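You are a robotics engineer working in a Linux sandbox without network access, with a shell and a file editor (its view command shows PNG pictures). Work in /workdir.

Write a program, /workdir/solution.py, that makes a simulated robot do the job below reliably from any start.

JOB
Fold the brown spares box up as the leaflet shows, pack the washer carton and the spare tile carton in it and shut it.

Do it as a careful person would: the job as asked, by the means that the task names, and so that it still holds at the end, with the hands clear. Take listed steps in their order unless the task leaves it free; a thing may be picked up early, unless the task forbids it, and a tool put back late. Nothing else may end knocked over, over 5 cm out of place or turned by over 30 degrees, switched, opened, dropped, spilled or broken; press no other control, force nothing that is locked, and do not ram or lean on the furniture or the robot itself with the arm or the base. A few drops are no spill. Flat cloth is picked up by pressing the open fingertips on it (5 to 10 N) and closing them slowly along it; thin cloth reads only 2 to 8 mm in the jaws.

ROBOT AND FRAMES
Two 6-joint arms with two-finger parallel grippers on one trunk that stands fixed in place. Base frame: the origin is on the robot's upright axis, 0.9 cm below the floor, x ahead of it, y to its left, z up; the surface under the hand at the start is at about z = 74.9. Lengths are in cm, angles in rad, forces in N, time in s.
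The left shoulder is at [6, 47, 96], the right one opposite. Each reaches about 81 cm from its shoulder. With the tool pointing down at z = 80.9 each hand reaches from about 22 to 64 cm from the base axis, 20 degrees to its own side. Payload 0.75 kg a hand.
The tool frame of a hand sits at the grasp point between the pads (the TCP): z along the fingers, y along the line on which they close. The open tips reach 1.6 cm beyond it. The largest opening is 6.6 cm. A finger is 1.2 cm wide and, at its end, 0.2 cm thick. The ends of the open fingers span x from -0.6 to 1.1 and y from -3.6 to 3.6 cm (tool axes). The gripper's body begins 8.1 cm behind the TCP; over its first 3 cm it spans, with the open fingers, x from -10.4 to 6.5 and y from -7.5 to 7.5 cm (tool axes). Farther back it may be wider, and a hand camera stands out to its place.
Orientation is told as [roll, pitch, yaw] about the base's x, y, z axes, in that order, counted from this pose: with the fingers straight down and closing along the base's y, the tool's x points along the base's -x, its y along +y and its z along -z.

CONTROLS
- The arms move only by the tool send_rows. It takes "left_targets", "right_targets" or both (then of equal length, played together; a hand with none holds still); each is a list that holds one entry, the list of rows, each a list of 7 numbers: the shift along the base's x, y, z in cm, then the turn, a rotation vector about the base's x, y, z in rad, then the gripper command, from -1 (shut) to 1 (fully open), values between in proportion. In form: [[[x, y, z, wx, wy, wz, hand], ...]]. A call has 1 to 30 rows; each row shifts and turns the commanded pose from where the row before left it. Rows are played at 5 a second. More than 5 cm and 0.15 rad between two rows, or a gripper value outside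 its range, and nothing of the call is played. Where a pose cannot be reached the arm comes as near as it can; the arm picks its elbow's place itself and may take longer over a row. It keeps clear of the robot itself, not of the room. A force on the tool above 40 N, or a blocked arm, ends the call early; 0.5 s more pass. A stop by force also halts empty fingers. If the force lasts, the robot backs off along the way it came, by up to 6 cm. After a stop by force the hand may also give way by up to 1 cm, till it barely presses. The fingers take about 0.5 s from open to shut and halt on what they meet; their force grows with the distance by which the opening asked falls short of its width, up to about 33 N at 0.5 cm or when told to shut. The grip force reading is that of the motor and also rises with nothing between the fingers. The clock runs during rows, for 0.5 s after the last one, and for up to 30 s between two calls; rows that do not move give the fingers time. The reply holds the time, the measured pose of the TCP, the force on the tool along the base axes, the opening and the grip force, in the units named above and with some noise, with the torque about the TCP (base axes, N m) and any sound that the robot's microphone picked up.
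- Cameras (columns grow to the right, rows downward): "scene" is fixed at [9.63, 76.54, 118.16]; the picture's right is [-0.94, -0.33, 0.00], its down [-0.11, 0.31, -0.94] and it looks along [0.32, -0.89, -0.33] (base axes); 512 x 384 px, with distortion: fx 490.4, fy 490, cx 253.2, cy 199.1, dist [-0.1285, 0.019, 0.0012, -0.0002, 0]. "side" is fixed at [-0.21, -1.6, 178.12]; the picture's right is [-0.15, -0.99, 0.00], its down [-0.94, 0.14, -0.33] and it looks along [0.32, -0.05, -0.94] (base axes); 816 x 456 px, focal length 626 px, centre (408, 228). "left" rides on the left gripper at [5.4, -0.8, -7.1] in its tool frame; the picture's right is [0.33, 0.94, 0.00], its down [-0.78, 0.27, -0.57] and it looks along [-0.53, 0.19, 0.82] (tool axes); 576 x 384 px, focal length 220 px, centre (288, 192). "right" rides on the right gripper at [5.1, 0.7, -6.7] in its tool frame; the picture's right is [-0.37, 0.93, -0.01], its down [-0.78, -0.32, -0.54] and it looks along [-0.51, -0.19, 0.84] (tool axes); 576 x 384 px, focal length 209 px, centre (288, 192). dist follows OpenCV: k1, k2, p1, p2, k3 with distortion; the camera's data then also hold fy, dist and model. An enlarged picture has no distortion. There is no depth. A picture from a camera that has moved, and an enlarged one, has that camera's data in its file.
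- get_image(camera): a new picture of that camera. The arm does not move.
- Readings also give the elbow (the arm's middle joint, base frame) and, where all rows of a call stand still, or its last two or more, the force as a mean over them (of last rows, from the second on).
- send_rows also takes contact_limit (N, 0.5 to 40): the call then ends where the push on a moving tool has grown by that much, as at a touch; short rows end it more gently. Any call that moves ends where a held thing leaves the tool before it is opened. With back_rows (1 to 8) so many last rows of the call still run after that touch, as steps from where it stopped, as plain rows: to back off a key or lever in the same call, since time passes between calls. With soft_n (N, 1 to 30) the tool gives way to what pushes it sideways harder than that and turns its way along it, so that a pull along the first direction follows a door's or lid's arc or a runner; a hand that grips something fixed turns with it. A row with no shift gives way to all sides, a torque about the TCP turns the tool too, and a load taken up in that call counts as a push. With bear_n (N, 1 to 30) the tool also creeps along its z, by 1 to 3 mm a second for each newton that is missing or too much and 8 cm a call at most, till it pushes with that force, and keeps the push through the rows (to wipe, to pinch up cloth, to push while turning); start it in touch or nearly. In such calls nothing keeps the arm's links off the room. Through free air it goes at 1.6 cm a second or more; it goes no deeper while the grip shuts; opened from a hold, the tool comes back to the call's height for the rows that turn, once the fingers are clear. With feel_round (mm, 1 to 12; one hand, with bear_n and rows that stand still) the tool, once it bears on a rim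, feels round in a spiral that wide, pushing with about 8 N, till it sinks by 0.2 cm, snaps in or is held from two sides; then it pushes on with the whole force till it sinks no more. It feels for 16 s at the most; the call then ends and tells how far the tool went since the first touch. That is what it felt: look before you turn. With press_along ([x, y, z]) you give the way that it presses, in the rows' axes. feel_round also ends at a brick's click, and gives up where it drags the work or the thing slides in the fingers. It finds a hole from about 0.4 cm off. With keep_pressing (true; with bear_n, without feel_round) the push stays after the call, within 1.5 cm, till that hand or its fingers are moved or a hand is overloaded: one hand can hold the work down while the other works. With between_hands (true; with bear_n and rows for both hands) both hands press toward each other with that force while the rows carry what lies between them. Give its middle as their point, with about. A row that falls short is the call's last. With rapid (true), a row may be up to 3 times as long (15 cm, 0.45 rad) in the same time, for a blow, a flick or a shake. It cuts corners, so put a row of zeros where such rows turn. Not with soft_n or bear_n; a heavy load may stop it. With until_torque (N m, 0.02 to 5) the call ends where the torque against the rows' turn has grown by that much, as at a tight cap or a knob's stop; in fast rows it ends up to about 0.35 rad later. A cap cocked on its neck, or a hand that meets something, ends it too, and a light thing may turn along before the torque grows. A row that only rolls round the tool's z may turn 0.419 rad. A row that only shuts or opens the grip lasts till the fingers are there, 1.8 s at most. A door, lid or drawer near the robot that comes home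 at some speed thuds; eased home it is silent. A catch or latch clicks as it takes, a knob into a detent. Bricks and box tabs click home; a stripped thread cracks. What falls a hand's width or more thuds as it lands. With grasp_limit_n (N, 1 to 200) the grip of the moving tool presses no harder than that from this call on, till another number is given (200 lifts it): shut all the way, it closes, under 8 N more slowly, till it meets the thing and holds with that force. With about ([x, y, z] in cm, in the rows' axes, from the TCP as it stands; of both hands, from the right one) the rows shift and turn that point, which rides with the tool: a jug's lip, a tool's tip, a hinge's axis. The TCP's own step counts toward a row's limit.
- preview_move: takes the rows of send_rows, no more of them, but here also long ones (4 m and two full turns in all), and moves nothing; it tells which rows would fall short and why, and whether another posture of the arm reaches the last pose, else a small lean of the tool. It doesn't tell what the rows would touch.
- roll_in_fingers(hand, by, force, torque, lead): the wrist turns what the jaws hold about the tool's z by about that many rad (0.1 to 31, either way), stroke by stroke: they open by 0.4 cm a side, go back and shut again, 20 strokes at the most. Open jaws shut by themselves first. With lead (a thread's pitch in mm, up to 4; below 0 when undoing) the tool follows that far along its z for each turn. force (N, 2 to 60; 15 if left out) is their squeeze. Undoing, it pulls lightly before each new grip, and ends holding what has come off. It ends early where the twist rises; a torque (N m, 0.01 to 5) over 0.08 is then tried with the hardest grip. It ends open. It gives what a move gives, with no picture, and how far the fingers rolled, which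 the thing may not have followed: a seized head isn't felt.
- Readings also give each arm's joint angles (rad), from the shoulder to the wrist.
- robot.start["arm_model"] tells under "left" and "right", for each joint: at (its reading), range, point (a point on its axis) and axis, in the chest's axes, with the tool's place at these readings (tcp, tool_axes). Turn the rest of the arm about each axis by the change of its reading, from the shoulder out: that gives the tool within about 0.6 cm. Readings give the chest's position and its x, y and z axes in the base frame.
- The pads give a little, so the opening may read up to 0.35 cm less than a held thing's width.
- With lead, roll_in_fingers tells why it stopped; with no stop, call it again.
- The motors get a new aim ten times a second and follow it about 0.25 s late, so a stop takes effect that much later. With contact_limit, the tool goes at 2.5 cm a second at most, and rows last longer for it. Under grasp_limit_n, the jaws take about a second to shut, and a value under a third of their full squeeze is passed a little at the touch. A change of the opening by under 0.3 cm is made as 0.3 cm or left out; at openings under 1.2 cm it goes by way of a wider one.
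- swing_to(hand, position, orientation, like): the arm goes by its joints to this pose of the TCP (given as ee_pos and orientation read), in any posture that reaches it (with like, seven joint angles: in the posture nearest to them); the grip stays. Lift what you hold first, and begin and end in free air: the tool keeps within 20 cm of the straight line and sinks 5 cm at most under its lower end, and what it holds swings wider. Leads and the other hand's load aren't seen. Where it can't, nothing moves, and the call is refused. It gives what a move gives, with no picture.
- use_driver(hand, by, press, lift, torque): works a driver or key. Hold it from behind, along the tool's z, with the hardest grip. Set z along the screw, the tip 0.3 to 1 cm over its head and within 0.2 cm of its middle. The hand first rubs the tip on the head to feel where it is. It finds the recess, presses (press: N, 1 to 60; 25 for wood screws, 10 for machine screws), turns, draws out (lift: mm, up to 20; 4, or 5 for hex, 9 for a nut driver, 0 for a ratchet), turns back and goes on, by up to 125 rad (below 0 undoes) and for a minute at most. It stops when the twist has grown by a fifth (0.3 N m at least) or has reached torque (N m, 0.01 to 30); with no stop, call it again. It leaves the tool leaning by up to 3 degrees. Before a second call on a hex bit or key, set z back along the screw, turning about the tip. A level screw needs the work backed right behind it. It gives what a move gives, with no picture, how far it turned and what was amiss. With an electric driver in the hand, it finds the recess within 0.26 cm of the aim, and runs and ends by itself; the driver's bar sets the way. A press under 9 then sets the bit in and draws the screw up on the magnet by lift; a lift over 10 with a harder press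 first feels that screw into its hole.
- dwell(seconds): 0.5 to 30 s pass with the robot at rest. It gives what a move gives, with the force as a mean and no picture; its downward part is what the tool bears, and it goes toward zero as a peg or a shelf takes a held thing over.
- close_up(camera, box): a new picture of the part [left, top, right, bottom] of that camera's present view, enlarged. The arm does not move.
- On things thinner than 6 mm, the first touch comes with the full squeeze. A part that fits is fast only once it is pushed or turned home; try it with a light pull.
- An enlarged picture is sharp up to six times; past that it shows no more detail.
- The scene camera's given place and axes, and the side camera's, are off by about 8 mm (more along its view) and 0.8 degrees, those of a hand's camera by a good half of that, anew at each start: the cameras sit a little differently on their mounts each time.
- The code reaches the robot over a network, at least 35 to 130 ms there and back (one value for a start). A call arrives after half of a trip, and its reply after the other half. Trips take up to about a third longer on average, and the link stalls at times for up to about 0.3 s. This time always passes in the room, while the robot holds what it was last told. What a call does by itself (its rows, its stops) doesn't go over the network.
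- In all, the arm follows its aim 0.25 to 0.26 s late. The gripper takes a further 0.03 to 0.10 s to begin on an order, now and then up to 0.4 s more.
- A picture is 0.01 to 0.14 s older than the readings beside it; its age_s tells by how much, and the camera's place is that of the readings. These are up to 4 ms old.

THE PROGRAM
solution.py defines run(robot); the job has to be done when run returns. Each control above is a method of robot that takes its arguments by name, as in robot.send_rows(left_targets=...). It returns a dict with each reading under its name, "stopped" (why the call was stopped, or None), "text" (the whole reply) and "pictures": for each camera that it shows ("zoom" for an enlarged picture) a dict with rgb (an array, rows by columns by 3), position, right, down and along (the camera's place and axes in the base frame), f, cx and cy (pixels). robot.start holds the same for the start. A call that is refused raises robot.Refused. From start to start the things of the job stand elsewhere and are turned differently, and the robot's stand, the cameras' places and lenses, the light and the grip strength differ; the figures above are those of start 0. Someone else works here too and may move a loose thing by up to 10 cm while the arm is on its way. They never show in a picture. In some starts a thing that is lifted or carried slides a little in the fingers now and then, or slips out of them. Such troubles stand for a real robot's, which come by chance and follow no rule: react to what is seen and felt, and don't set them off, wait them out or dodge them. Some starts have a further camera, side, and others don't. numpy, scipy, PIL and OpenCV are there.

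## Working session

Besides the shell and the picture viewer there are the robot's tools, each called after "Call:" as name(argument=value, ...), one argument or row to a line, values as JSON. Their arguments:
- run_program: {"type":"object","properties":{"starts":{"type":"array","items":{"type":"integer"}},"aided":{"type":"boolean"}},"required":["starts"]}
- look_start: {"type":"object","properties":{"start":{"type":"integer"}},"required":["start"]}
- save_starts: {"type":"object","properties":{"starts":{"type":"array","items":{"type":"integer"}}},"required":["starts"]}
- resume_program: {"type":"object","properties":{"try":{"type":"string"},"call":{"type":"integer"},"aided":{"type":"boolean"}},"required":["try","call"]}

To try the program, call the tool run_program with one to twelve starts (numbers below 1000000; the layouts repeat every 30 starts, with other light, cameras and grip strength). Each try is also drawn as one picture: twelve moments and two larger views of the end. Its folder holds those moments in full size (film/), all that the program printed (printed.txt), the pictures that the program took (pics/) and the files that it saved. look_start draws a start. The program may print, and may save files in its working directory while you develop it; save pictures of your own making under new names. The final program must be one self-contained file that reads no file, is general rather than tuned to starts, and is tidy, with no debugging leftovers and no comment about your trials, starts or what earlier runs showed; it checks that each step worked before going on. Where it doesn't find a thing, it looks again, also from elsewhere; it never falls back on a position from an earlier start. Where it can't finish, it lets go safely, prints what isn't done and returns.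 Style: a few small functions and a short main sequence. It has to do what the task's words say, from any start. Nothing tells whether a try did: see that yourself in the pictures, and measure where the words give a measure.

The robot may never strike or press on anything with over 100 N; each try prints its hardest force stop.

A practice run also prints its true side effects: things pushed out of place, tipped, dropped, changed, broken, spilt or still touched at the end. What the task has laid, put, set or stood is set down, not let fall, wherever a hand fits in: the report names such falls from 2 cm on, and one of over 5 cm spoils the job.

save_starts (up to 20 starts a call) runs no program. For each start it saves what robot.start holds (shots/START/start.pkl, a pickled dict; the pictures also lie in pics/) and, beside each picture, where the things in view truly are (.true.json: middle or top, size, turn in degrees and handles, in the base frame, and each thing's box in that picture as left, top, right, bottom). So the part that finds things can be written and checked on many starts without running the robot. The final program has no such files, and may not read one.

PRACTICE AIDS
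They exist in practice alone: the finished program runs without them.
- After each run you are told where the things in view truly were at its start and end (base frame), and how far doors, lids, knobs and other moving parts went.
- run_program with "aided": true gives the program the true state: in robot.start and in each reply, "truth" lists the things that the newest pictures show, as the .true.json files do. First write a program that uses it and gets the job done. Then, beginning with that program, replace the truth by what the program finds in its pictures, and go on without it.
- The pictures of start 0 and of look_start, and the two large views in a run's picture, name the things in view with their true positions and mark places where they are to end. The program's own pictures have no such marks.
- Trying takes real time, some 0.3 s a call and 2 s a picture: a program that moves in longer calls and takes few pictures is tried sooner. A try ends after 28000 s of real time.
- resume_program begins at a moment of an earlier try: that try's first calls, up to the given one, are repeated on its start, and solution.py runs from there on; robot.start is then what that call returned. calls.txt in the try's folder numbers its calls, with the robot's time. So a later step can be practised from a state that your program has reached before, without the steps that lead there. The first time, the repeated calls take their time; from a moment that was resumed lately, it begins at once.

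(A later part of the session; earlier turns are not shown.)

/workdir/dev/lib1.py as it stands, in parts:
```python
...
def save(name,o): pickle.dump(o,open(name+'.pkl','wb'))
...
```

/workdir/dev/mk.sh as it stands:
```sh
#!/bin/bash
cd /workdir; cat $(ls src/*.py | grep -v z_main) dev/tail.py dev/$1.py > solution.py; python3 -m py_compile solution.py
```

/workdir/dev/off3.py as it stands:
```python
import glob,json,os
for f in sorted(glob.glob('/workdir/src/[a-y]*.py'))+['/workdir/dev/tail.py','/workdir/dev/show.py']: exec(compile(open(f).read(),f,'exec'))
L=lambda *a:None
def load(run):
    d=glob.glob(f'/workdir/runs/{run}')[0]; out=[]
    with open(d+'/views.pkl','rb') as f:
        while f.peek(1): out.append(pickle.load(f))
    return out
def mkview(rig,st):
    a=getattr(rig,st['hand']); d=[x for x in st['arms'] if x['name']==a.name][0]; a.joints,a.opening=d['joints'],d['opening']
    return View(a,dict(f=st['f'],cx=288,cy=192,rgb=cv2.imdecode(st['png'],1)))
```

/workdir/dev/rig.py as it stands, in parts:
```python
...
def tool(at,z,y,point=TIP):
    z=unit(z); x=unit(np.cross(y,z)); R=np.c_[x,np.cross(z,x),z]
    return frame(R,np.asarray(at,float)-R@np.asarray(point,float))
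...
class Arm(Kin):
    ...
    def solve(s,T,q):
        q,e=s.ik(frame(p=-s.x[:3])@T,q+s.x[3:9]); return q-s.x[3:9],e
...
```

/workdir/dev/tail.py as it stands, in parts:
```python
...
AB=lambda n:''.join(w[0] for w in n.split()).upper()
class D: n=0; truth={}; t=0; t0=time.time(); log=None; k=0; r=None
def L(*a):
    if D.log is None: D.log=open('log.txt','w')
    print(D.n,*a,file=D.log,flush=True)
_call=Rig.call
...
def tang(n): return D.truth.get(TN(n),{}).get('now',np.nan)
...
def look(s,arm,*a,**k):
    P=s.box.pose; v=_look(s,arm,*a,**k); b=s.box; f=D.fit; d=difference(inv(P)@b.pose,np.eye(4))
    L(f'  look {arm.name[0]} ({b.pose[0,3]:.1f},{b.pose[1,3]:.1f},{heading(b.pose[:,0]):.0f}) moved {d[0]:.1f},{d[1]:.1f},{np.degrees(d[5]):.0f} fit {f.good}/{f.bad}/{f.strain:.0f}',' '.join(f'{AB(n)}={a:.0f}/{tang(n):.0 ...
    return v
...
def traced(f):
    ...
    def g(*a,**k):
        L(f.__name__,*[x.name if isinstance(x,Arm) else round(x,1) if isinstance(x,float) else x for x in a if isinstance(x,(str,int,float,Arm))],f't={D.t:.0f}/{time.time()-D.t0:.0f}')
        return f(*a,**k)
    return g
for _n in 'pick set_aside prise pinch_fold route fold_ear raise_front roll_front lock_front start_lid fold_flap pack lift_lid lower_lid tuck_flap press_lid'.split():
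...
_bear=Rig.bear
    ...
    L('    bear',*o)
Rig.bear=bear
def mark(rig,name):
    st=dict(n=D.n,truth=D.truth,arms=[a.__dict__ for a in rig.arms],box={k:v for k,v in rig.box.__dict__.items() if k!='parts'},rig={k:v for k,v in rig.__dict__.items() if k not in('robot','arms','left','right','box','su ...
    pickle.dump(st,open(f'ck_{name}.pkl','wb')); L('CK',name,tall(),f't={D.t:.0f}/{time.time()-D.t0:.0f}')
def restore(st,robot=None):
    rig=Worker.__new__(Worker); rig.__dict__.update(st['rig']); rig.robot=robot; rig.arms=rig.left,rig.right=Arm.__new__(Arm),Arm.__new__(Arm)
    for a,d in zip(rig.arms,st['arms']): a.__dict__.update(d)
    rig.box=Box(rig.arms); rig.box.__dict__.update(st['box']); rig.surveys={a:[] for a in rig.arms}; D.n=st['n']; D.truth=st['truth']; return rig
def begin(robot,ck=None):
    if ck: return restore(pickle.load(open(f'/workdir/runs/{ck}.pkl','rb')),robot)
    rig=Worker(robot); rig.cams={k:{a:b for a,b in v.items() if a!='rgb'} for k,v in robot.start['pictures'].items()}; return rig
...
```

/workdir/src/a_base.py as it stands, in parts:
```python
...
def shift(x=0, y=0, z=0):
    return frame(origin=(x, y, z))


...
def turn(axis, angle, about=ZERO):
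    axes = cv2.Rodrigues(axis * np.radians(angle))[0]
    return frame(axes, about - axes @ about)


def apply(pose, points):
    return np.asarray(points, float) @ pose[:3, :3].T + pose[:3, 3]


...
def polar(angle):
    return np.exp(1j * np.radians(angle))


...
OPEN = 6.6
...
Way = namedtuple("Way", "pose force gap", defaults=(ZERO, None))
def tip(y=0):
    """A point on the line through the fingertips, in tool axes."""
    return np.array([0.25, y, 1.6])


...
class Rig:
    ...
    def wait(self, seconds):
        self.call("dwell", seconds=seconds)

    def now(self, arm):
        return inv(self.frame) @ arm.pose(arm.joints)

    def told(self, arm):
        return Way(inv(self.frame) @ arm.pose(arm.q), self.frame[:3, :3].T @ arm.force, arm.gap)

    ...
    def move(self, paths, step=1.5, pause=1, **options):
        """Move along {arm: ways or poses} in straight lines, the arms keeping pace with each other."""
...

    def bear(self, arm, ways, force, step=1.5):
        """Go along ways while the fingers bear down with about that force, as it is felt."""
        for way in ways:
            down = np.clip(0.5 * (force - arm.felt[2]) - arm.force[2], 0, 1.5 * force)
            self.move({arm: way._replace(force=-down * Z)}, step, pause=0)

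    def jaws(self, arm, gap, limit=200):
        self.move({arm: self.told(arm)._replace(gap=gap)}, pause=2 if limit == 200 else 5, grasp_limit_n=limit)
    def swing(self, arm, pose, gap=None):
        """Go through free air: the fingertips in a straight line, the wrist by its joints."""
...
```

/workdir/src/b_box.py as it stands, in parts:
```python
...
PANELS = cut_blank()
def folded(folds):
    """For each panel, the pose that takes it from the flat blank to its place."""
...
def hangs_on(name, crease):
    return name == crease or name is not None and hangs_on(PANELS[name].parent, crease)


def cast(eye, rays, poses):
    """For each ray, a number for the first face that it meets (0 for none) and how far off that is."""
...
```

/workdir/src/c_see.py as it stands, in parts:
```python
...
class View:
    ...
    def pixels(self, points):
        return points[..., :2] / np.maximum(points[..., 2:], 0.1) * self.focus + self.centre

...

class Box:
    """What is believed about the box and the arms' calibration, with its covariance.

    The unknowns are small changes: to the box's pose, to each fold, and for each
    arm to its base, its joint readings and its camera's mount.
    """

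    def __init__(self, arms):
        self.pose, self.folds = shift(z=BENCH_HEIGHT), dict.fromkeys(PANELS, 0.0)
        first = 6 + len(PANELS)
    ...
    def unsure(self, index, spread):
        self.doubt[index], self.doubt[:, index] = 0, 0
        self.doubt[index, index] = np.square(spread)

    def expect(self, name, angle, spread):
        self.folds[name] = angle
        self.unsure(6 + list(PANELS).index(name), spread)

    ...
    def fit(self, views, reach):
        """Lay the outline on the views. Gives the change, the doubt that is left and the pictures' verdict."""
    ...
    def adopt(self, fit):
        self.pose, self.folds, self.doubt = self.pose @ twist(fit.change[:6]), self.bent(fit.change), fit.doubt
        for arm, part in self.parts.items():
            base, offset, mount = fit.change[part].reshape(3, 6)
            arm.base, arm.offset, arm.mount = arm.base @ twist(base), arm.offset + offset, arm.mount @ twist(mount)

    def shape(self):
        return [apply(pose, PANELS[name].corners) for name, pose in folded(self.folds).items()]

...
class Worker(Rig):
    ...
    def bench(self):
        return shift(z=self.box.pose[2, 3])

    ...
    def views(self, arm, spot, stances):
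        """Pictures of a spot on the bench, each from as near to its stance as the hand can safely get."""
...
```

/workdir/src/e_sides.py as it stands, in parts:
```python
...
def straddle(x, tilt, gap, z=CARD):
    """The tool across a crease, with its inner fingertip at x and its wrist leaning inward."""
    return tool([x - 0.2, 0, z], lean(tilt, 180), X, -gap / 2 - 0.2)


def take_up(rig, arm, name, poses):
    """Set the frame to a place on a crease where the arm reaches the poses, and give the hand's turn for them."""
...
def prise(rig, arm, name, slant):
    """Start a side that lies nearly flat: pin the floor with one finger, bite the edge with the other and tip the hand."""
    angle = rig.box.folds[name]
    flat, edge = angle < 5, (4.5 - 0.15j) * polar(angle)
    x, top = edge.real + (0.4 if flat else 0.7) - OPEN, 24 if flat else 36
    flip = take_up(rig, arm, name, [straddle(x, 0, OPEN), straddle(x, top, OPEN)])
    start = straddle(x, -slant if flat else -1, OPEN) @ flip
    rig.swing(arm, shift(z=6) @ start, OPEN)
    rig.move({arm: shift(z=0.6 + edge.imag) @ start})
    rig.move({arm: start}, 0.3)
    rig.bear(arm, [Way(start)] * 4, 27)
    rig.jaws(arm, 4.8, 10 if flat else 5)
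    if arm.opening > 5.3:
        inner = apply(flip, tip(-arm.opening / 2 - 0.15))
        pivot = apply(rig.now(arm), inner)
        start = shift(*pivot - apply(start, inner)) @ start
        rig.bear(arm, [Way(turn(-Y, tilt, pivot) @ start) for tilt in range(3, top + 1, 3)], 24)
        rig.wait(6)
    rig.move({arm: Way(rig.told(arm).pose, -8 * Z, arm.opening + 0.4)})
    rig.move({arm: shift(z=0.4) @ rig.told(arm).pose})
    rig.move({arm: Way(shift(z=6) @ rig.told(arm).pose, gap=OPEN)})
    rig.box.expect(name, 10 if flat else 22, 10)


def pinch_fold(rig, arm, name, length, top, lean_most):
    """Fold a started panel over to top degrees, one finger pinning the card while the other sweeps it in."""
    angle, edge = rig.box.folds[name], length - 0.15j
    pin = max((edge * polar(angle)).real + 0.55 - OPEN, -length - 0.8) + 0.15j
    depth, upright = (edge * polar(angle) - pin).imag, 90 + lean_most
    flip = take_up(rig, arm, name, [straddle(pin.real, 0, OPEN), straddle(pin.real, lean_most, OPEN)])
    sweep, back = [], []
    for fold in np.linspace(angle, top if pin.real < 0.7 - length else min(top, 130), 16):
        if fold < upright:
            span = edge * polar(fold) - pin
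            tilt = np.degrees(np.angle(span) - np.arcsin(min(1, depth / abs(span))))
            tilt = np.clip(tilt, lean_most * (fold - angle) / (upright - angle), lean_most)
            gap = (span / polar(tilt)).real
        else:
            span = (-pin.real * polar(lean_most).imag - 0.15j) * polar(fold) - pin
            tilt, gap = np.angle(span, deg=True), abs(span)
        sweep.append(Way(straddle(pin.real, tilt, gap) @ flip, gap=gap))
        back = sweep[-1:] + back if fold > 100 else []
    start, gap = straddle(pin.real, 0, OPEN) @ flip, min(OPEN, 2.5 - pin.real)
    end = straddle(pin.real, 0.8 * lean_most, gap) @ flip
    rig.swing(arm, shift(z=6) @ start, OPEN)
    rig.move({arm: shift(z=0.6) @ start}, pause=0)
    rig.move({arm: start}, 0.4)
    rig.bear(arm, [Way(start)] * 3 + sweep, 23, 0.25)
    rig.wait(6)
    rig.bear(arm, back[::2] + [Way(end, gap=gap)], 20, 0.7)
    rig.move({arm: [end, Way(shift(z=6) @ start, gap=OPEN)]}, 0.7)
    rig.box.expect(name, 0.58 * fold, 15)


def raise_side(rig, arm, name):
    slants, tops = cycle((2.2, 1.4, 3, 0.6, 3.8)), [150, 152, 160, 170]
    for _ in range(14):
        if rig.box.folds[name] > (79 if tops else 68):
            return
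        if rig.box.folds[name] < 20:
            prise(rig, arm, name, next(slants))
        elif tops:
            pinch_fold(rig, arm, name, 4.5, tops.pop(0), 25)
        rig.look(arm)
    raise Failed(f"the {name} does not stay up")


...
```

```bash
cd /workdir && cut -c1-420 runs/065_start26/log.txt; echo; cut -c1-420 runs/065_start0/log.txt | tail -32
```

```text
11   unsound right 3 151 216 11
40   unsound left 1 0 0 0
59   unsound left 1 39 22 0
59 CK cal  t=180/97
65 pick washer carton t=199/107
70   jaws l 0 6 -> 4.39 4.1 [ 3.9 -4.3  4.4] [-0.01  0.16 -0.65]
71 set_aside left t=216/116
84 pick spare tile carton t=250/136
89   jaws l 0 6 -> 0.0 7.7 [ 1.7 -1.9  1.3] [0.26 0.29 0.03]
100 pick spare tile carton t=295/161
105   jaws l 0 6 -> 4.79 8.3 [ 0.1 -0.4  2.6] [-0.32  0.09 -0.36]
106 set_aside left t=311/170
119 CK clear  t=346/191
119 route t=346/191
134   look r (37.8,-25.3,-78) moved -0.0,-0.0,0 fit 252/20/0 
134 prise right right side 2.2 t=393/216
142     bear 13/17/0.1/6.6 18/17/0.1/6.6 23/21/0.1/6.6 26/26/0.1/6.6
143   jaws r 4.8 10 -> 6.05 9.3 [ 2.    1.72 27.1 ] [ 0.16 -0.07 -0.08]
151     bear 24/16/-0.0/6.0 28/22/-0.0/6.0 29/26/-0.0/6.0 28/24/-0.1/6.0 28/25/-0.0/5.9 28/25/-0.1/5.9 27/24/-0.1/5.8 27/23/-0.1/5.8
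162   look r (37.8,-25.4,-78) moved 0.1,0.1,-0 fit 259/25/0 RS=14/14
162 prise right right side 1.4 t=451/261
169     bear 10/15/-0.1/6.5 16/18/-0.1/6.5 20/20/-0.1/6.5 24/26/-0.1/6.5
170   jaws r 4.8 5 -> 5.85 6.0 [-1.51  2.05 24.3 ] [-0.38 -0.05 -0.13]
182     bear 24/24/-0.0/5.8 23/23/-0.0/5.8 24/24/-0.1/5.7 24/22/-0.1/5.7 25/24/-0.1/5.6 25/22/-0.1/5.5 26/25/-0.1/5.5 26/22/-0.2/5.4 27/23/-0.2/5.3 27/24/-0.2/5.2 27/23/-0.3/5.1 28/23/-0.3/5.1
193   look r (37.8,-25.4,-78) moved 0.0,-0.0,-0 fit 253/20/1 RS=35/35
193 pinch_fold right right side 4.5 150 25 t=514/311
215     bear 11/13/-0.1/6.4 16/16/-0.1/6.4 19/21/-0.1/6.4 20/24/0.0/6.1 19/24/0.1/6.0 19/19/0.0/5.9 21/20/0.1/5.7 22/22/0.0/5.4 23/24/0.1/5.3 22/22/0.0/5.0 23/21/0.0/4.7 23/24/0.1/4.3 23/24/0.1/3.9 22/25/0.2/3.3 22/23/0.2/2.9 22/22/0.2/2.4 22/13/0.3/2.1 27/19/0.3/2.1 29/22/0.4/1.9
220     bear 29/20/0.4/1.9 28/21/0.4/2.2 28/25/0.3/2.9 26/17/0.3/4.7
229   look r (37.8,-25.3,-78) moved -0.1,0.1,0 fit 251/19/2 RS=66/65
229 pinch_fold right right side 4.5 152 25 t=578/365
252     bear 11/10/0.2/6.4 17/15/0.2/6.4 21/22/0.2/6.4 22/22/0.4/6.1 22/21/0.3/5.8 24/22/0.4/5.8 24/23/0.4/5.4 24/21/0.4/5.1 25/21/0.3/4.7 26/24/0.4/4.7 26/23/0.4/4.3 26/23/0.4/3.9 26/22/0.5/3.9 26/22/0.4/3.6 26/22/0.4/3.3 27/17/0.5/3.3 30/16/0.5/3.1 33/19/0.5/3.1 34/19/0.5/2.9
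259     bear 30/16/0.5/2.9 30/26/0.5/3.2 27/24/0.5/3.4 25/21/0.4/3.6 24/10/0.5/4.2 30/14/0.2/6.5
268   look r (37.7,-25.0,-78) moved -0.3,-0.1,-0 fit 227/21/1 RS=81/80 RFE=0/-1 RBE=0/-1
268 route t=644/417
277   jaws r 0 15 -> 0.2 16.7 [0.7 0.7 3.9] [-0.2  -0.19 -0.34]
292   look r (35.7,0.9,-179) moved -0.2,0.1,1 fit 246/2/1 RS=81/80 RFE=0/-1 LFE=0/1 RBE=0/-1
299   look r (35.7,0.9,-180) moved 0.0,0.0,-0 fit 274/2/1 RS=81/80 RFE=0/-1 LFE=0/1 RBE=0/-1
310   look l (35.4,1.0,-180) moved 0.2,-0.1,0 fit 314/33/4 RS=81/80 RFE=0/-1 LFE=0/1 RBE=0/-1
310 prise left left side 2.2 t=772/496
317     bear 13/14/-0.2/6.6 19/21/-0.2/6.6 22/25/-0.2/6.6 24/23/-0.2/6.5
318   jaws l 4.8 10 -> 6.26 8.7 [ 4.76 -4.44 26.9 ] [-0.28  0.01 -0.04]
326     bear 22/15/-0.1/6.2 27/19/-0.1/6.2 30/22/-0.1/6.2 31/23/-0.1/6.2 31/23/-0.2/6.1 32/24/-0.2/6.0 32/25/-0.2/6.0 31/25/-0.2/6.0
338   look l (35.3,1.1,-179) moved 0.2,-0.1,0 fit 310/40/2 RS=81/80 LS=15/15 RFE=0/-1 LFE=0/1 RBE=0/-1
338 prise left left side 1.4 t=832/540
345     bear 13/14/0.0/6.6 19/19/0.0/6.6 23/23/0.0/6.6 25/22/0.0/6.6
346   jaws l 4.8 5 -> 5.68 6.2 [-1.1  -0.08 26.  ] [-0.42  0.21 -0.07]
358     bear 24/15/-0.1/5.6 29/18/-0.1/5.6 31/22/-0.2/5.5 33/23/-0.2/5.5 33/22/-0.2/5.4 34/25/-0.2/5.4 33/23/-0.3/5.3 34/24/-0.3/5.2 34/26/-0.3/5.2 33/24/-0.4/5.1 33/24/-0.4/5.0 33/22/-0.4/4.9
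369   look l (35.0,1.3,-179) moved 0.3,-0.2,0 fit 292/32/2 RS=81/80 LS=37/35 RFE=0/-1 LFE=0/1 RBE=0/-1
369 pinch_fold left left side 4.5 150 25 t=894/588
391     bear 11/13/0.1/6.6 15/18/0.1/6.6 18/22/0.1/6.6 19/15/0.1/6.0 23/15/0.1/6.0 27/18/0.1/5.8 30/21/0.1/5.7 31/23/0.1/5.5 30/21/0.2/5.3 31/21/0.2/5.1 32/21/0.3/4.9 33/22/0.5/4.5 34/22/0.6/4.1 34/25/0.7/3.6 34/24/0.9/3.6 33/25/1.1/3.2 32/28/1.3/2.9 30/26/1.3/2.9 28/25/1.3/2.9
396     bear 25/22/1.3/2.8 24/23/1.2/2.8 23/19/0.6/3.5 23/23/0.1/4.8
406   look l (32.8,1.5,-178) moved 2.2,-0.3,1 fit 273/43/3 RS=81/80 LS=38/35 RFE=0/-1 LFE=0/1 RBE=0/-1
406 pinch_fold left left side 4.5 152 25 t=961/642
428     bear 9/14/0.0/6.6 13/19/0.0/6.6 15/19/0.0/6.6 17/15/0.0/6.1 21/17/0.1/6.1 24/18/0.0/5.8 27/21/0.0/5.6 28/22/0.1/5.5 28/22/-0.0/5.1 29/23/0.0/5.1 29/23/-0.0/4.7 29/22/0.0/4.4 29/23/0.0/3.8 29/24/0.0/3.4 29/22/0.0/2.9 29/22/0.1/2.5 30/29/0.1/2.2 26/24/0.1/2.2 26/27/0.2/2.1
433     bear 24/22/0.2/2.1 22/20/0.1/2.1 22/17/0.0/2.9 24/26/-0.2/4.8
441   look l (32.7,1.5,-178) moved 0.2,0.0,-0 fit 272/37/1 RS=81/79 LS=71/68 RFE=0/-1 LFE=0/1 RBE=0/-1
441 pinch_fold left left side 4.5 160 25 t=1021/694
463     bear 11/12/0.2/6.6 16/18/0.2/6.6 19/19/0.2/6.5 21/12/0.2/6.0 26/16/0.2/6.0 30/21/0.1/5.6 31/23/0.1/5.2 31/23/0.2/5.2 31/23/0.1/4.8 31/22/0.1/4.4 32/24/0.2/4.3 31/24/0.1/3.9 31/21/0.2/3.9 32/22/0.1/3.5 32/25/0.2/3.5 31/29/0.1/3.2 28/26/0.2/3.1 27/25/0.3/3.1 26/23/0.5/2.9
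471     bear 24/20/0.5/2.9 25/15/0.4/3.1 27/18/0.3/3.4 28/17/0.3/3.7 30/21/0.2/4.1 30/29/0.2/4.7 25/20/0.1/6.5
479   look l (32.1,1.7,-178) moved 0.5,-0.2,-0 fit 277/24/2 RS=81/79 LS=85/85 RFE=0/-1 LFE=0/-1 RBE=0/-1 LBE=0/-1
479 CK sides RS=79 LS=85 RFE=-1 LFE=-1 RBE=-1 LBE=-1 t=1085/747
479 route t=1085/747
485   jaws r 0 15 -> 0.2 17.2 [-1.9 -2.4  1.9] [-0.29 -0.56 -0.09]
496   look r (35.0,1.2,-179) moved 0.5,-0.2,1 fit 277/12/1 RS=82/80 LS=85/84 RFE=0/-1 LFE=0/-1 RBE=0/-1 LBE=0/-1
503 fold_ear right right back ear 136 t=1173/795
509 fold_ear right left back ear 136 t=1203/826
518   jaws l 0 200 -> 0.0 25.9 [-0.95  1.82 -1.1 ] [-0.01  0.01  0.07]
531   look r (35.0,1.1,-179) moved -0.0,0.1,-0 fit 267/0/2 RS=77/76 LS=79/78 RFE=0/-1 LFE=0/-1 RBE=84/85 LBE=86/84
536 fold_ear left right front ear 136 t=1308/904
543 fold_ear left left front ear 136 t=1339/938
552   jaws r 0 200 -> 0.0 23.8 [-1.82 -0.76 -0.8 ] [0.2  0.14 0.06]
563   look l (34.7,1.0,-179) moved 0.4,0.1,-0 fit 291/8/1 RS=77/76 LS=79/78 RFE=82/84 LFE=88/83 RBE=86/85 LBE=86/84
563 CK ears RS=76 LS=78 RFE=84 LFE=83 RBE=85 LBE=84 t=1416/1000
563 raise_front t=1416/1000
570   jaws r 0 18 -> 0.2 17.8 [2.54 2.15 3.7 ] [-0.2  -0.1  -0.08]
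574 roll_front t=1457/1033
578   !! stopped stopped in row 7 (left hand): the held thing left the tool; the commanded pose is now the measured one
580   jaws l 0 200 -> 0.82 26.1 [-2.61  5.25 -5.4 ] [-0.03  0.29  0.58]
584 lock_front t=1476/1064
588   !! heard click, click
607   look l (34.5,1.2,-179) moved 0.2,-0.2,0 fit 333/6/1 FW=90/89 WT=82/81 IW=97/98 RS=90/90 LS=89/89 RFE=90/90 LFE=90/90 RBE=85/85 LBE=86/83
607 CK front FW=89 WT=81 IW=98 RS=90 LS=89 RFE=90 LFE=90 RBE=85 LBE=83 t=1544/1124
607 END FW=89 WT=81 IW=98 RS=90 LS=89 RFE=90 LFE=90 RBE=85 LBE=83 t=1544/1124

12   unsound right 3 155 282 2
33   !! right hand out of reach, approached as far as the arm can row 3 (row 3: joint 6 at its end (1 is at the shoulder); short by 0.4 cm and 0.017 rad)
44   unsound left 1 0 0 0
51   unsound left 1 24 0 3
64 CK cal  t=190/101
70 pick washer carton t=208/111
75   jaws l 0 6 -> 3.81 6.8 [-1.1  1.8  2.7] [-0.13  0.21 -0.17]
76 set_aside left t=225/119
88 pick spare tile carton t=255/137
92   jaws l 0 6 -> 4.67 6.8 [-2.8  5.   2.7] [-0.   -0.06 -0.18]
93 set_aside left t=270/146
106 CK clear  t=308/168
106 route t=308/168
122   look r (37.6,-25.2,-126) moved -0.0,0.0,0 fit 361/21/1 
122 prise right right side 2.2 t=357/194
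129     bear 10/17/0.2/6.6 15/19/0.2/6.6 19/20/0.2/6.6 22/23/0.2/6.6
130   jaws r 4.8 10 -> 5.92 8.8 [-0.76  0.2  21.7 ] [ 0.11 -0.06  0.  ]
138     bear 24/22/-0.0/5.9 25/23/-0.0/5.9 25/22/-0.1/5.9 26/21/-0.0/5.8 28/23/-0.1/5.8 28/22/-0.1/5.8 29/23/-0.1/5.7 30/22/-0.1/5.7
149   look r (37.6,-25.2,-126) moved 0.0,-0.0,-0 fit 358/21/0 RS=14/14
149 prise right right side 1.4 t=414/238
156     bear 6/18/0.2/6.5 10/20/0.2/6.6 14/22/0.2/6.6 17/25/0.2/6.5
157   jaws r 4.8 5 -> 5.47 6.3 [-1.66  0.78 18.5 ] [-0.12 -0.   -0.02]
169     bear 19/21/-0.0/5.4 21/22/-0.1/5.4 22/23/-0.0/5.4 22/24/-0.1/5.2 22/21/-0.1/5.2 24/22/-0.1/5.2 25/22/-0.1/5.1 26/23/-0.2/5.1 26/22/-0.2/5.0 27/23/-0.2/4.9 27/23/-0.2/4.9 28/21/-0.3/4.8
180   look r (37.7,-25.2,-126) moved -0.1,0.0,-0 fit 352/16/1 RS=35/33
180 pinch_fold right right side 4.5 150 25 t=474/286
202     bear 6/15/0.2/6.5 10/18/0.2/6.5 12/23/0.2/6.6 12/21/0.3/6.0 13/22/0.3/6.0 14/22/0.3/6.0 14/21/0.4/5.8 15/23/0.4/5.7 15/22/0.4/5.5 15/22/0.5/5.2 16/23/0.7/4.9 16/24/0.9/4.5 16/25/1.1/4.2 14/26/1.2/3.7 13/29/1.0/3.5 10/28/1.0/3.3 7/24/0.7/2.8 7/24/0.7/2.8 7/26/0.6/2.5
207     bear 4/23/0.5/2.5 2/20/0.4/2.5 2/18/-0.1/3.4 3/2/-0.0/4.8
215   look r (39.1,-23.2,-125) moved -2.5,0.0,0 fit 330/11/4 RS=34/32
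215 pinch_fold right right side 4.5 152 25 t=535/336
233   !! stopped stopped in row 1 (right hand): the force on the tool passed its limit at 40 N (the readings are from after the
233 play:233 < move:252 < bear:258 < bear:1120 < pinch_fold:848 < g:1107 < raise_side:863 < slide:917 < fold_sides:933 < go:1148 < run:1141 Failed('stopped in row 1 (right hand): the force on the tool passed its limit at 40 N (the readings are from after the stop); the commanded pose is now the measured one')
233 END RS=32 t=556/356
```

```bash
cd /workdir && python3 - <<'E'
import re
s=open('src/e_sides.py').read()
a=s.index('def pinch_fold'); b=s.index('def raise_side')
s=s[:a]+'''def pinch_fold(rig, arm, name, length, top, lean_most):
    """Fold a started panel over to top degrees, one finger pinning the card while the other sweeps it in."""
    x = max(((length - 0.15j) * polar(rig.box.folds[name])).real + 0.55 - OPEN, -length - 0.8)
    flip = take_up(rig, arm, name, [straddle(x, 0, OPEN), straddle(x, lean_most, OPEN)])

    def hand(tilt, gap, squeeze=0):
        return Way(straddle(x, tilt, gap + squeeze) @ flip, gap=gap)

    start = hand(0, OPEN)
    rig.swing(arm, shift(z=6) @ start.pose, OPEN)
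    rig.move({arm: shift(z=0.6) @ start.pose}, pause=0)
    rig.move({arm: start}, 0.4)
    rig.bear(arm, [start] * 3, 23)
    for count in range(1, 24):
        tilt = min(3 * count, lean_most)
        upright = 0.15 - x * polar(tilt).real
        rig.bear(arm, [hand(tilt, max(arm.opening - 0.55, upright - 0.2), 0.3)], 23, 0.25, grasp_limit_n=5 + count / 3)
        if tilt == lean_most and arm.opening < upright + 0.4:
            break
    spans = (-x * polar(tilt).imag - 0.15j) * polar(np.arange(90 + tilt, top if x < 0.7 - length else 130, 5)) - x - 0.15j
    over = [hand(np.angle(span, deg=True), abs(span)) for span in spans if arm.opening < upright + 0.8]
    rig.bear(arm, over, 23, 0.25, grasp_limit_n=20)
    rig.wait(6)
    end = hand(0.8 * tilt, min(OPEN, max(2.5 - x, arm.opening + 1)))
    rig.bear(arm, over[::-2] + [end], 20, 0.7, grasp_limit_n=200)
    rig.move({arm: [end, Way(shift(z=6) @ start.pose, gap=OPEN)]}, 0.7)
    rig.box.expect(name, 70 + 3 * len(over), 15)


'''+s[b:]
s=s.replace("tops.pop(0), 25)","tops.pop(0), 36)")
open('src/e_sides.py','w').write(s)
s=open('src/a_base.py').read()
s=s.replace("def bear(self, arm, ways, force, step=1.5):","def bear(self, arm, ways, force, step=1.5, **options):").replace("step, pause=0)\n\n    def jaws","step, pause=0, **options)\n\n    def jaws")
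open('src/a_base.py','w').write(s)
s=open('dev/tail.py').read()
a=s.index('def bear('); b=s.index('Rig.bear=bear')
s=s[:a]+'''def bear(s,arm,ways,force,step=1.5,**k):
    for w in ways:
        _bear(s,arm,[w],force,step,**k); e=apply(s.now(arm),tip())-apply(s.told(arm).pose,tip())
        if D.verbose: D.o.append(f'{-arm.force[2]:.0f}/{arm.felt[2]:.0f}/{e[0]:.1f}/{arm.opening:.1f}/{D.r[arm.name+"_gripper_force"]:.0f}'+(f'/{tang(D.watch):.0f}' if D.watch else ''))
'''+s[b:]
s=s.replace("k=0; r=None","k=0; r=None; o=[]; verbose=False; watch=None").replace("    print(D.n,*a,file=D.log,flush=True)","    if D.o: print('    bear',*D.o,file=D.log); D.o=[]\n    print(D.n,*a,file=D.log,flush=True)")
s=s.replace("        return f(*a,**k)\n    return g","        D.watch=([x for x in a if isinstance(x,str) and x in PANELS]+[None])[0]\n        return f(*a,**k)\n    return g")
open('dev/tail.py','w').write(s)
E
cat > dev/g2.py <<'E'
def go(robot):
    rig=begin(robot,'065_start0/ck_clear'); D.verbose=False
    rig.look(rig.right)
    for s in (2.2,1.4): prise(rig,rig.right,'right side',s); rig.look(rig.right)
    mark(rig,'a'); D.verbose=True
    raise_side(rig,rig.right,'right side'); mark(rig,'b')
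E
dev/mk.sh g2
```

```text
(no output)
```

Call:
resume_program(
  try="065_start0",
  call=106,
  aided=true,
)

```text
start 0: the program ran to its end; ended at 700 s after 203 calls; force stops 0; side effects: none; picture: runs/066_start0/film.png
truly, at the start (base frame, cm): brown spares box middle [37.8, -25.7, 75.1], turned -126.0 degrees; washer carton middle [31.9, 4.8, 75.8], turned 78.0 degrees; brown spares box inside top [38.0, -25.8, 75.2], turned -126.0 degrees; spare tile carton middle [44.1, -9.9, 75.9], turned 145.0 degrees; brown spares box left front ear middle [36.2, -12.3, 75.1], turned to -0.0 degrees (shut 90.0, open 0.0); brown spares box right side middle [32.0, -33.7, 75.1], turned to -0.0 degrees (shut 90.0, open 0.0); brown spares box right back ear middle [39.2, -38.9, 75.1], turned to 0.0 degrees (shut 90.0, open 0.0); brown spares box right front ear middle [24.6, -28.4, 75.1], turned to -0.0 degrees (shut 90.0, open 0.0); brown spares box back wall middle [45.1, -30.9, 75.1], turned to -0.0 degrees (shut 90.0, open 0.0); brown spares box inner wall middle [26.4, -17.5, 75.1], turned to 0.0 degrees (shut 90.0, open 0.0); brown spares box left side middle [43.6, -17.7, 75.1], turned to -0.0 degrees (shut 90.0, open 0.0); brown spares box wall top middle [28.5, -19.0, 75.1], turned to -0.0 degrees (shut 90.0, open 0.0); brown spares box front wall middle [30.6, -20.5, 75.1], turned to -0.0 degrees (shut 90.0, open 0.0); brown spares box right lid wing middle [46.9, -43.2, 75.1], turned to 0.0 degrees (shut 90.0, open 0.0); brown spares box lid middle [51.9, -35.8, 75.1], turned to -0.0 degrees (shut 90.0, open 0.0); valve housing middle [29.4, -58.0, 78.1], turned -103.0 degrees
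truly, at the end (base frame, cm): brown spares box middle [38.3, -25.2, 75.1], turned -125.0 degrees; washer carton middle [35.1, 26.0, 75.8], turned 103.0 degrees; brown spares box inside top [38.4, -25.3, 75.2], turned -125.0 degrees; spare tile carton middle [43.6, 24.4, 75.9], turned 170.0 degrees; brown spares box front wall middle [31.0, -20.0, 75.1], turned to 0.1 degrees (shut 90.0, open 0.0); brown spares box right side middle [33.8, -31.6, 77.3], turned to 85.4 degrees (shut 90.0, open 0.0); brown spares box left side middle [44.0, -17.1, 75.1], turned to 0.0 degrees (shut 90.0, open 0.0); brown spares box wall top middle [28.9, -18.5, 75.1], turned to -0.0 degrees (shut 90.0, open 0.0); brown spares box right front ear middle [26.1, -26.6, 77.3], turned to -9.0 degrees (shut 90.0, open 0.0); brown spares box left front ear middle [36.5, -11.8, 75.1], turned to 0.0 degrees (shut 90.0, open 0.0); brown spares box back wall middle [45.6, -30.3, 75.1], turned to 0.0 degrees (shut 90.0, open 0.0); brown spares box inner wall middle [26.8, -17.0, 75.1], turned to -0.0 degrees (shut 90.0, open 0.0); brown spares box right back ear middle [40.8, -37.0, 77.3], turned to -9.0 degrees (shut 90.0, open 0.0); brown spares box left back ear middle [51.3, -22.2, 75.1], turned to 0.1 degrees (shut 90.0, open 0.0); brown spares box lid middle [52.5, -35.2, 75.1], turned to -0.1 degrees (shut 90.0, open 0.0); brown spares box left lid wing middle [57.8, -28.1, 75.1], turned to 0.0 degrees (shut 90.0, open 0.0)
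truly, parts that move: brown spares box left front ear turns from 90 (shut) to 0 (open) degrees: -0 at the start, -0 to -0 on the way, 0 at the end; brown spares box right side turns from 90 (shut) to 0 (open) degrees: -0 at the start, -0 to 143.9 on the way, 85.4 at the end; brown spares box right back ear turns from 90 (shut) to 0 (open) degrees: 0 at the start, -21.9 to 0 on the way, -9 at the end; brown spares box right front ear turns from 90 (shut) to 0 (open) degrees: -0 at the start, -21.9 to -0 on the way, -9 at the end; brown spares box back wall turns from 90 (shut) to 0 (open) degrees: -0 at the start, -0 to 0.1 on the way, 0 at the end; brown spares box inner wall turns from 90 (shut) to 0 (open) degrees: 0 at the start, 0 to 0 on the way, -0 at the end; brown spares box left side turns from 90 (shut) to 0 (open) degrees: -0 at the start, -0 to -0 on the way, 0 at the end; brown spares box wall top turns from 90 (shut) to 0 (open) degrees: -0 at the start, -0 to -0 on the way, -0 at the end
```

```bash
cd /workdir && cat > dev/l.sh <<'E'
#!/bin/bash
cd /workdir; d=$(ls -d runs/${1}* | tail -1); echo $d; cut -c1-${3:-900} $d/log.txt | tail -${2:-60}
E
chmod +x dev/l.sh; dev/l.sh
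```

```text
runs/066_start0
115   look r (37.6,-25.2,-126) moved -0.0,0.0,0 fit 363/24/0 
115 prise right right side 2.2 t=339/201
123   jaws r 4.8 10 -> 5.7 8.3 [ 6.07 -1.44 30.9 ] [0.59 0.17 0.02]
143   look r (37.5,-25.4,-125) moved 0.2,0.0,0 fit 363/20/1 RS=1/1
143 prise right right side 1.4 t=396/248
151   jaws r 4.8 10 -> 5.86 8.8 [-1.1   0.69 19.9 ] [ 0.1  -0.11  0.02]
170   look r (37.5,-25.5,-125) moved 0.1,-0.0,-0 fit 356/22/0 RS=15/14
170 CK a RS=14 t=453/295
170 prise right right side 2.2 t=453/295
    bear 10/17/0.3/6.6/0/14 15/22/0.3/6.6/0/14 17/24/0.3/6.6/0/14 19/23/0.3/6.6/0/14
178   jaws r 4.8 5 -> 5.54 5.4 [-1.01  0.38 19.  ] [-0.02 -0.06  0.02]
    bear 21/21/-0.0/5.5/5/18 22/20/-0.0/5.5/4/22 25/21/-0.1/5.4/3/26 26/23/-0.1/5.4/6/30 26/21/-0.1/5.4/5/33 28/23/-0.1/5.3/4/37 28/23/-0.2/5.2/5/41 29/23/-0.1/5.2/5/45 30/24/-0.2/5.2/2/48 30/23/-0.2/5.1/5/53 30/24/-0.2/5.0/3/56 30/22/-0.2/4.9/4/60
201   look r (37.4,-25.6,-125) moved 0.2,-0.0,-0 fit 351/13/1 RS=34/32
201 pinch_fold right right side 4.5 150 36 t=515/352
    bear 4/18/0.4/6.5/0/32 6/19/0.3/6.5/0/32 8/21/0.4/6.5/0/32 9/18/0.2/5.9/0/32 12/19/0.4/5.5/6/37 14/21/0.5/5.4/3/42 15/22/0.6/5.1/7/47 15/23/0.7/5.0/6/51 15/22/0.7/4.9/6/56 15/24/0.7/4.8/5/60 15/22/0.7/4.7/6/64 15/20/0.7/4.6/6/69 17/22/0.7/4.4/8/73 18/22/0.8/4.2/8/77 18/24/0.8/4.1/8/82 17/24/0.8/4.1/8/82 17/24/0.8/4.1/7/82 16/22/0.8/4.1/8/82 17/22/0.8/4.1/8/82 17/21/0.8/4.1/7/82 18/24/0.8/4.0/9/82 18/24/0.8/4.0/9/82 17/24/0.8/4.0/9/82 17/25/0.9/3.9/10/82 16/23/0.9/3.9/9/81 16/25/1.0/3.7/11/81 15/10/0.7/4.7/0/60
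240   look r (37.9,-25.0,-125) moved -0.8,0.0,1 fit 345/2/1 RS=50/47
240 pinch_fold right right side 4.5 152 36 t=584/420
    bear 6/20/0.5/6.5/0/47 8/20/0.4/6.5/0/47 10/22/0.5/6.5/0/47 10/16/0.3/5.9/0/47 14/19/0.3/5.2/0/56 16/20/0.4/4.6/0/68 18/21/0.4/4.0/0/79 19/20/0.3/3.3/0/91 20/23/0.5/2.9/0/98 20/22/0.5/2.9/0/101 21/20/0.4/2.6/0/108 23/22/0.4/2.6/0/111 23/21/0.4/2.5/0/113 24/24/0.5/2.5/0/115 24/24/0.5/2.5/0/118 23/15/0.6/2.5/0/115 25/16/0.6/2.5/0/115 27/16/0.5/5.4/0/72
270   look r (38.0,-24.8,-125) moved -0.2,0.0,-0 fit 330/11/0 RS=70/67
270 pinch_fold right right side 4.5 160 36 t=639/472
    bear 8/16/0.3/6.6/0/67 12/17/0.3/6.6/0/67 15/20/0.3/6.6/0/67 16/17/0.2/6.0/0/67 19/21/0.3/5.4/0/75 20/24/0.4/5.0/0/83 20/22/0.4/4.6/0/90 20/19/0.4/4.3/0/97 22/20/0.3/3.9/0/106 24/21/0.3/3.9/0/108 25/22/0.3/3.9/0/110 25/24/0.4/3.9/0/112 25/23/0.4/3.8/0/114 25/23/0.3/3.5/0/121 25/22/0.4/3.4/0/123 25/15/0.5/3.5/0/122 29/25/0.5/3.4/0/122 28/22/0.5/3.0/0/130 29/20/0.6/3.0/0/130 31/20/0.6/2.7/2/137 32/21/0.7/2.5/4/140 33/23/0.8/2.4/5/143 30/20/0.8/2.4/5/144 30/29/0.7/2.5/0/138 25/25/0.7/2.9/0/128 23/21/0.6/3.4/0/120 22/14/0.5/6.5/0/85
309   look r (38.1,-24.7,-125) moved -0.1,0.1,-0 fit 301/26/0 RS=88/85 RFE=0/-9 RBE=0/-9
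309 CK b RS=85 RFE=-9 RBE=-9 t=700/530
309 END RS=85 RFE=-9 RBE=-9 t=700/530
```

```bash
cd /workdir && python3 - <<'E'
s=open('src/e_sides.py').read()
s=s.replace("for count in range(1, 24):","for count in range(1, lean_most // 3 + 3):").replace('''        if tilt == lean_most and arm.opening < upright + 0.4:
            break
''','').replace("top if x < 0.7 - length else 130, 5","top, 5").replace("24 if flat else 36","30 if flat else 36")
open('src/e_sides.py','w').write(s)
E
cat dev/show.py; cat > dev/u9.py <<'E'
exec(open('/workdir/dev/off3.py').read())
S=load('065_start26'); print([s['n'] for s in S][-20:])
T=[]
for st in [s for s in S if 520<s['n']<=563][-6:]:
    rig=restore(st); v=mkview(rig,st); T.append(v.rgb.astype(np.uint8))
Image.fromarray(np.vstack([np.hstack(T[:3]),np.hstack(T[3:])])).save('/workdir/v/a.png')
E
python3 dev/u9.py
```

```text
import pickle,sys,numpy as np,cv2
from PIL import Image
def montage(ims,cols=4,w=480,path='/workdir/v/a.png'):
    h=w*2//3; T=[cv2.resize(i if i.ndim==3 else np.dstack([i]*3),(w,h),interpolation=cv2.INTER_AREA) for i in ims]
    while len(T)%cols: T.append(T[0]*0)
    Image.fromarray(np.vstack([np.hstack(T[i:i+cols]) for i in range(0,len(T),cols)])).save(path)
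[403, 406, 437, 439, 441, 475, 477, 479, 491, 494, 496, 525, 528, 531, 558, 560, 563, 603, 605, 607]
```

View /workdir/v/a.png

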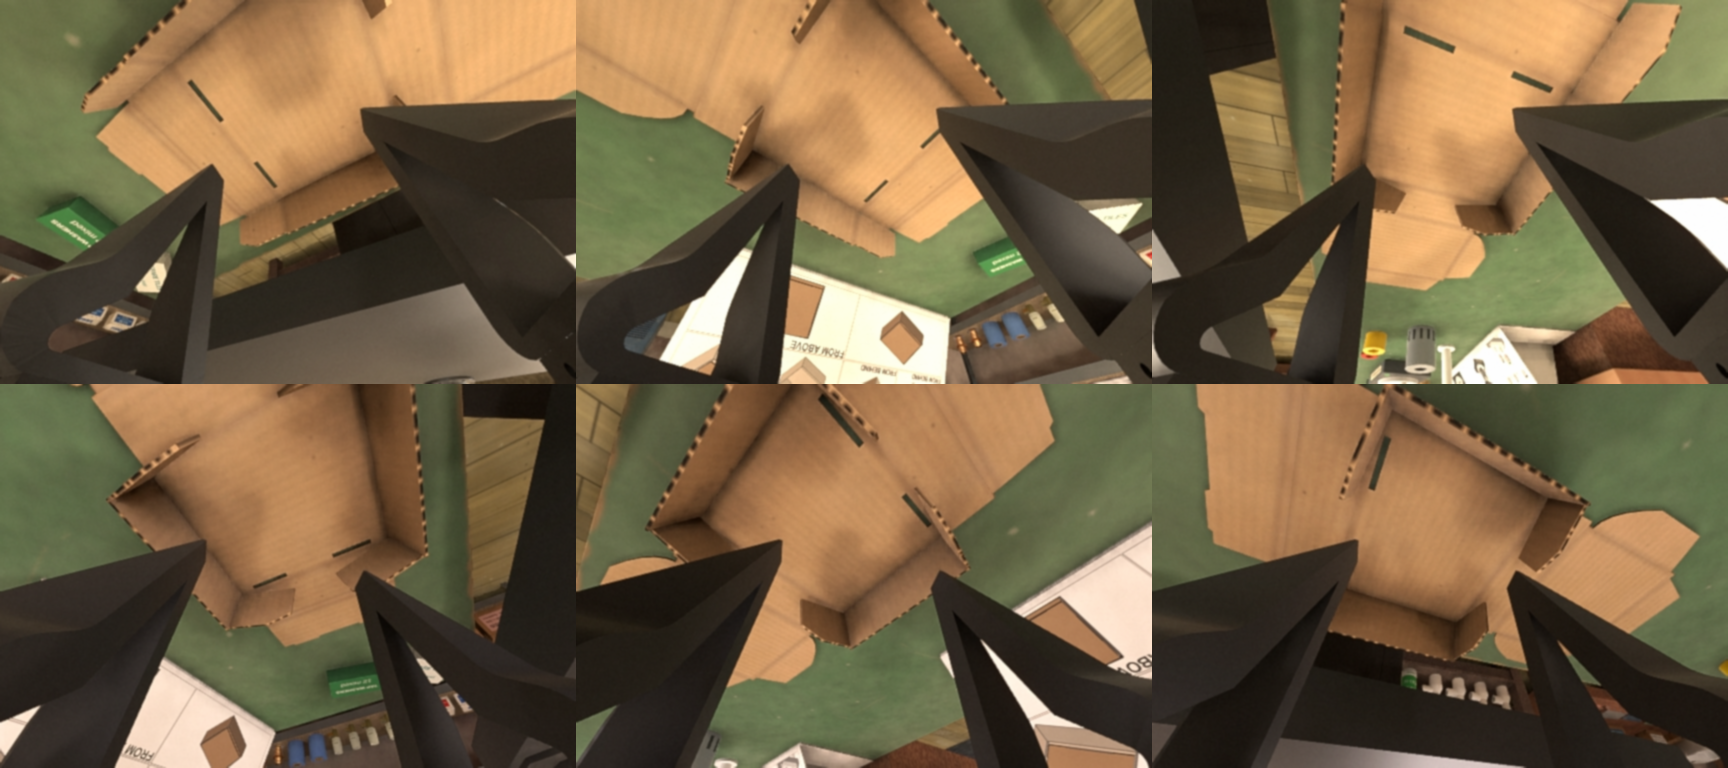

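```bash
cd /workdir && python3 - <<'E'
s=open('src/c_see.py').read()
s=s.replace('''    def shape(self):
''','''    def scan(self, views, name, angles):
        """The angle of a fold at which each face of the box covers an evenly coloured part of the views."""
        trials = [{other: pose for other, pose in folded({**self.folds, name: angle}).items() if hangs_on(other, name)}
                  for angle in angles]
        swept = np.vstack([apply(pose, PANELS[other].corners) for poses in trials for other, pose in poses.items()])
        costs = np.zeros(len(angles))
        for view in views:
            camera, region = inv(self.pose) @ view.camera(), np.zeros_like(view.shown)
            cv2.fillConvexPoly(region, cv2.convexHull(np.int32(view.pixels(apply(inv(camera), swept)))), 1)
            rows, columns = 2 * np.argwhere((cv2.blur(region, (9, 9)) * view.shown)[::2, ::2]).T
            eye, rays = camera[:3, 3], view.rays(np.c_[columns, rows]) @ camera[:3, :3].T
            behind, far = cast(eye, rays, {other: pose for other, pose in folded(self.folds).items() if other not in trials[0]})
            for i, poses in enumerate(trials):
                faces, depth = cast(eye, rays, poses)
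                faces = np.where(depth < far, faces, behind)
                costs[i] += unevenness(faces, view.colour[rows, columns, 0]) + unevenness(faces, view.card[rows, columns] / 8)
        D.costs = costs
        return angles[costs.argmin()] if np.ptp(costs) > 100 else self.folds[name]

    def shape(self):
''')
s=s.replace('''class Box:
''','''def unevenness(faces, values):
    count = np.bincount(faces)
    mean = np.bincount(faces, values) / (count + 1e-9)
    return count @ np.log((np.bincount(faces, (values - mean[faces]) ** 2) + 0.1) / (count + 1) + 0.003)


class Box:
''')
open('src/c_see.py','w').write(s)
E
cat > dev/u9.py <<'E'
exec(open('/workdir/dev/off3.py').read())
S=load('065_start26')
for n,names in ((162,['right side']),(193,['right side']),(229,['right side']),(406,['left side','right side']),(479,['left side','left front ear','right back ear']),(531,[s+e+' ear' for s in('right','left') for e in(' front',' back')]),(563,[s+e+' ear' for s in('right','left') for e in(' front',' back')]),(607,['right back ear','left back ear','front wall','inner wall'])):
    ss=[s for s in S if s['n']<=n][-3:]; rig=restore(ss[-1]); V=[mkview(rig,s) for s in ss]; b=rig.box
    b.unsure([0,1,5],[1.5,1.5,.1]); b.adopt(b.fit(V,24))
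    for name in names:
        t=time.time(); A=np.arange(0,111,3.); a=b.scan(V,name,A); c=D.costs-D.costs.min()
        print(n,name,'true',tang(name),'icp',round(b.folds[name]),'scan',a,'margin',round(c[abs(A-a)>7].min()),'ptp',round(c.max()),round(time.time()-t,1))
E
python3 dev/u9.py
```

```text
162 right side true 14.0 icp 14 scan 12.0 margin 3918 ptp 26530 0.1
193 right side true 35.4 icp 35 scan 36.0 margin 2428 ptp 22484 0.1
229 right side true 65.3 icp 66 scan 66.0 margin 10267 ptp 25844 0.1
406 left side true 35.1 icp 38 scan 36.0 margin 8585 ptp 49460 0.1
406 right side true 79.5 icp 81 scan 81.0 margin 4207 ptp 12954 0.1
479 left side true 84.6 icp 85 scan 84.0 margin 11625 ptp 26414 0.1
479 left front ear true -0.6 icp 0 scan 0.0 margin 1261 ptp 3015 0.0
479 right back ear true -1.2 icp 0 scan 0.0 margin 88 ptp 489 0.0
531 right front ear true -1.0 icp 0 scan 0.0 margin 370 ptp 1409 0.0
531 right back ear true 84.9 icp 84 scan 87.0 margin 828 ptp 1308 0.0
531 left front ear true -0.6 icp 0 scan 0.0 margin 2425 ptp 4580 0.0
531 left back ear true 83.6 icp 86 scan 84.0 margin 1945 ptp 4703 0.0
563 right front ear true 83.8 icp 82 scan 93.0 margin 354 ptp 1657 0.0
563 right back ear true 84.8 icp 86 scan 84.0 margin 181 ptp 1641 0.0
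563 left front ear true 83.3 icp 88 scan 84.0 margin 1510 ptp 7643 0.0
563 left back ear true 83.5 icp 86 scan 84.0 margin 2445 ptp 8308 0.0
607 right back ear true 84.6 icp 85 scan 84.0 margin 570 ptp 2547 0.0
607 left back ear true 83.3 icp 86 scan 84.0 margin 918 ptp 7051 0.0
607 front wall true 89.4 icp 90 scan 90.0 margin 1044 ptp 24218 0.1
607 inner wall true 98.1 icp 97 scan 90.0 margin 121 ptp 3954 0.1
```

```bash
cd /workdir && grep -n "def best" -A10 dev/rig.py dev/kin.py | cut -c1-220 | head -30; cat > dev/u10.py <<'E'
exec(open('/workdir/dev/off3.py').read())
rig=restore(pickle.load(open('/workdir/runs/065_start26/ck_front.pkl','rb'))); r=rig.right; print(r.range.T)
B=rig.bench()@shift(35.5,4)@turn(Z,180)
def sols(arm,P):
    o=[]
    for f,w,ro in product((0,1.5,-1.5),(.8,-.8),(0,2,-2)):
        q,ok=arm.solve(P,np.array([0,.4,1.8,f,w,ro]))
        if ok and q[2]>.3 and not any(norm(q-p)<.1 for p in o): o.append(q)
    return o
T=turn(X,26,-6.8*Y)
for jaws in (Z,-Z):
    print('tilt lid',*sols(r,B@T@tool([0,20.5,.15],-Y,jaws)))
    for b in (50,88): print('lid',b,*sols(r,B@folded({'back wall':b})['lid']@tool([0,20.5,.15],-Y,jaws)))
    for s,n in((1,'right wing'),(-1,'left wing')):
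        for b in (35,60):
          for a in(0,80): print(n,b,a,*sols(r,B@folded({'back wall':b,n:a})[n]@tool([s*9.7,19.3,.15],-Y,jaws)))
E
python3 dev/u10.py
```

```text
[[-3.05 -1.82  0.03 -3.05 -1.83 -3.05]
 [ 3.05  1.22  3.11  3.05  2.2   3.05]]
tilt lid [ 0.43  0.41  2.2   1.77  0.96 -0.93] [ 0.43  0.41  2.2  -1.37 -0.97  2.21]
lid 50 [ 0.62  0.34  2.03  1.16  0.62 -0.2 ] [ 0.62  0.34  2.03 -1.98 -0.63  2.94]
lid 88 [0.96 0.65 1.15 0.09 1.31 1.01]
right wing 35 0 [ 0.68  0.36  2.46  2.09  0.78 -1.17] [ 0.68  0.36  2.46 -1.05 -0.79  1.97]
right wing 35 80 [0.67 0.33 2.38 1.98 0.74 0.37] [ 0.67  0.33  2.38 -1.16 -0.75 -2.77]
right wing 60 0 [0.93 0.2  2.13 0.77 0.47 0.4 ] [ 0.93  0.2   2.13 -2.37 -0.48 -2.74]
right wing 60 80 [0.92 0.24 2.01 0.7  0.53 1.88] [ 0.92  0.24  2.01 -2.44 -0.54 -1.26]
left wing 35 0 [ 0.38  0.65  1.78  1.46  0.88 -0.62] [ 0.38  0.65  1.78 -1.68 -0.88  2.52]
left wing 35 80 [ 0.44  0.57  1.84  1.48  0.84 -1.99] [ 0.44  0.57  1.84 -1.66 -0.85  1.15]
left wing 60 0 [0.6  0.58 1.49 0.65 0.84 0.31] [ 0.6   0.58  1.49 -2.49 -0.85 -2.84]
left wing 60 80 [ 0.66  0.54  1.5   0.63  0.83 -1.01] [ 0.66  0.54  1.5  -2.51 -0.84  2.14]
tilt lid [ 0.44  0.4   2.21 -1.36 -0.97 -0.94] [0.44 0.4  2.21 1.78 0.96 2.2 ]
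lid 50 [0.63 0.33 2.04 1.18 0.61 2.93] [ 0.63  0.33  2.04 -1.97 -0.62 -0.21]
lid 88 [ 0.97  0.64  1.17  0.09  1.3  -2.12]
right wing 35 0 [ 0.69  0.36  2.47 -1.03 -0.79 -1.19] [0.69 0.36 2.47 2.12 0.78 1.96]
right wing 35 80 [ 0.68  0.31  2.38  1.97  0.73 -2.75] [ 0.68  0.31  2.38 -1.17 -0.74  0.4 ]
right wing 60 0 [ 0.94  0.2   2.14  0.77  0.46 -2.73] [ 0.94  0.2   2.14 -2.37 -0.47  0.41]
right wing 60 80 [ 0.93  0.25  2.    0.68  0.54 -1.24] [ 0.93  0.25  2.   -2.46 -0.54  1.91]
left wing 35 0 [0.39 0.64 1.8  1.47 0.87 2.5 ] [ 0.39  0.64  1.8  -1.67 -0.88 -0.64]
left wing 35 80 [0.43 0.57 1.85 1.49 0.85 1.13] [ 0.43  0.57  1.85 -1.65 -0.85 -2.01]
left wing 60 0 [ 0.6   0.57  1.51  0.66  0.83 -2.84] [ 0.6   0.57  1.51 -2.48 -0.84  0.3 ]
left wing 60 80 [0.66 0.54 1.52 0.64 0.82 2.12] [ 0.66  0.54  1.52 -2.5  -0.83 -1.02]
```

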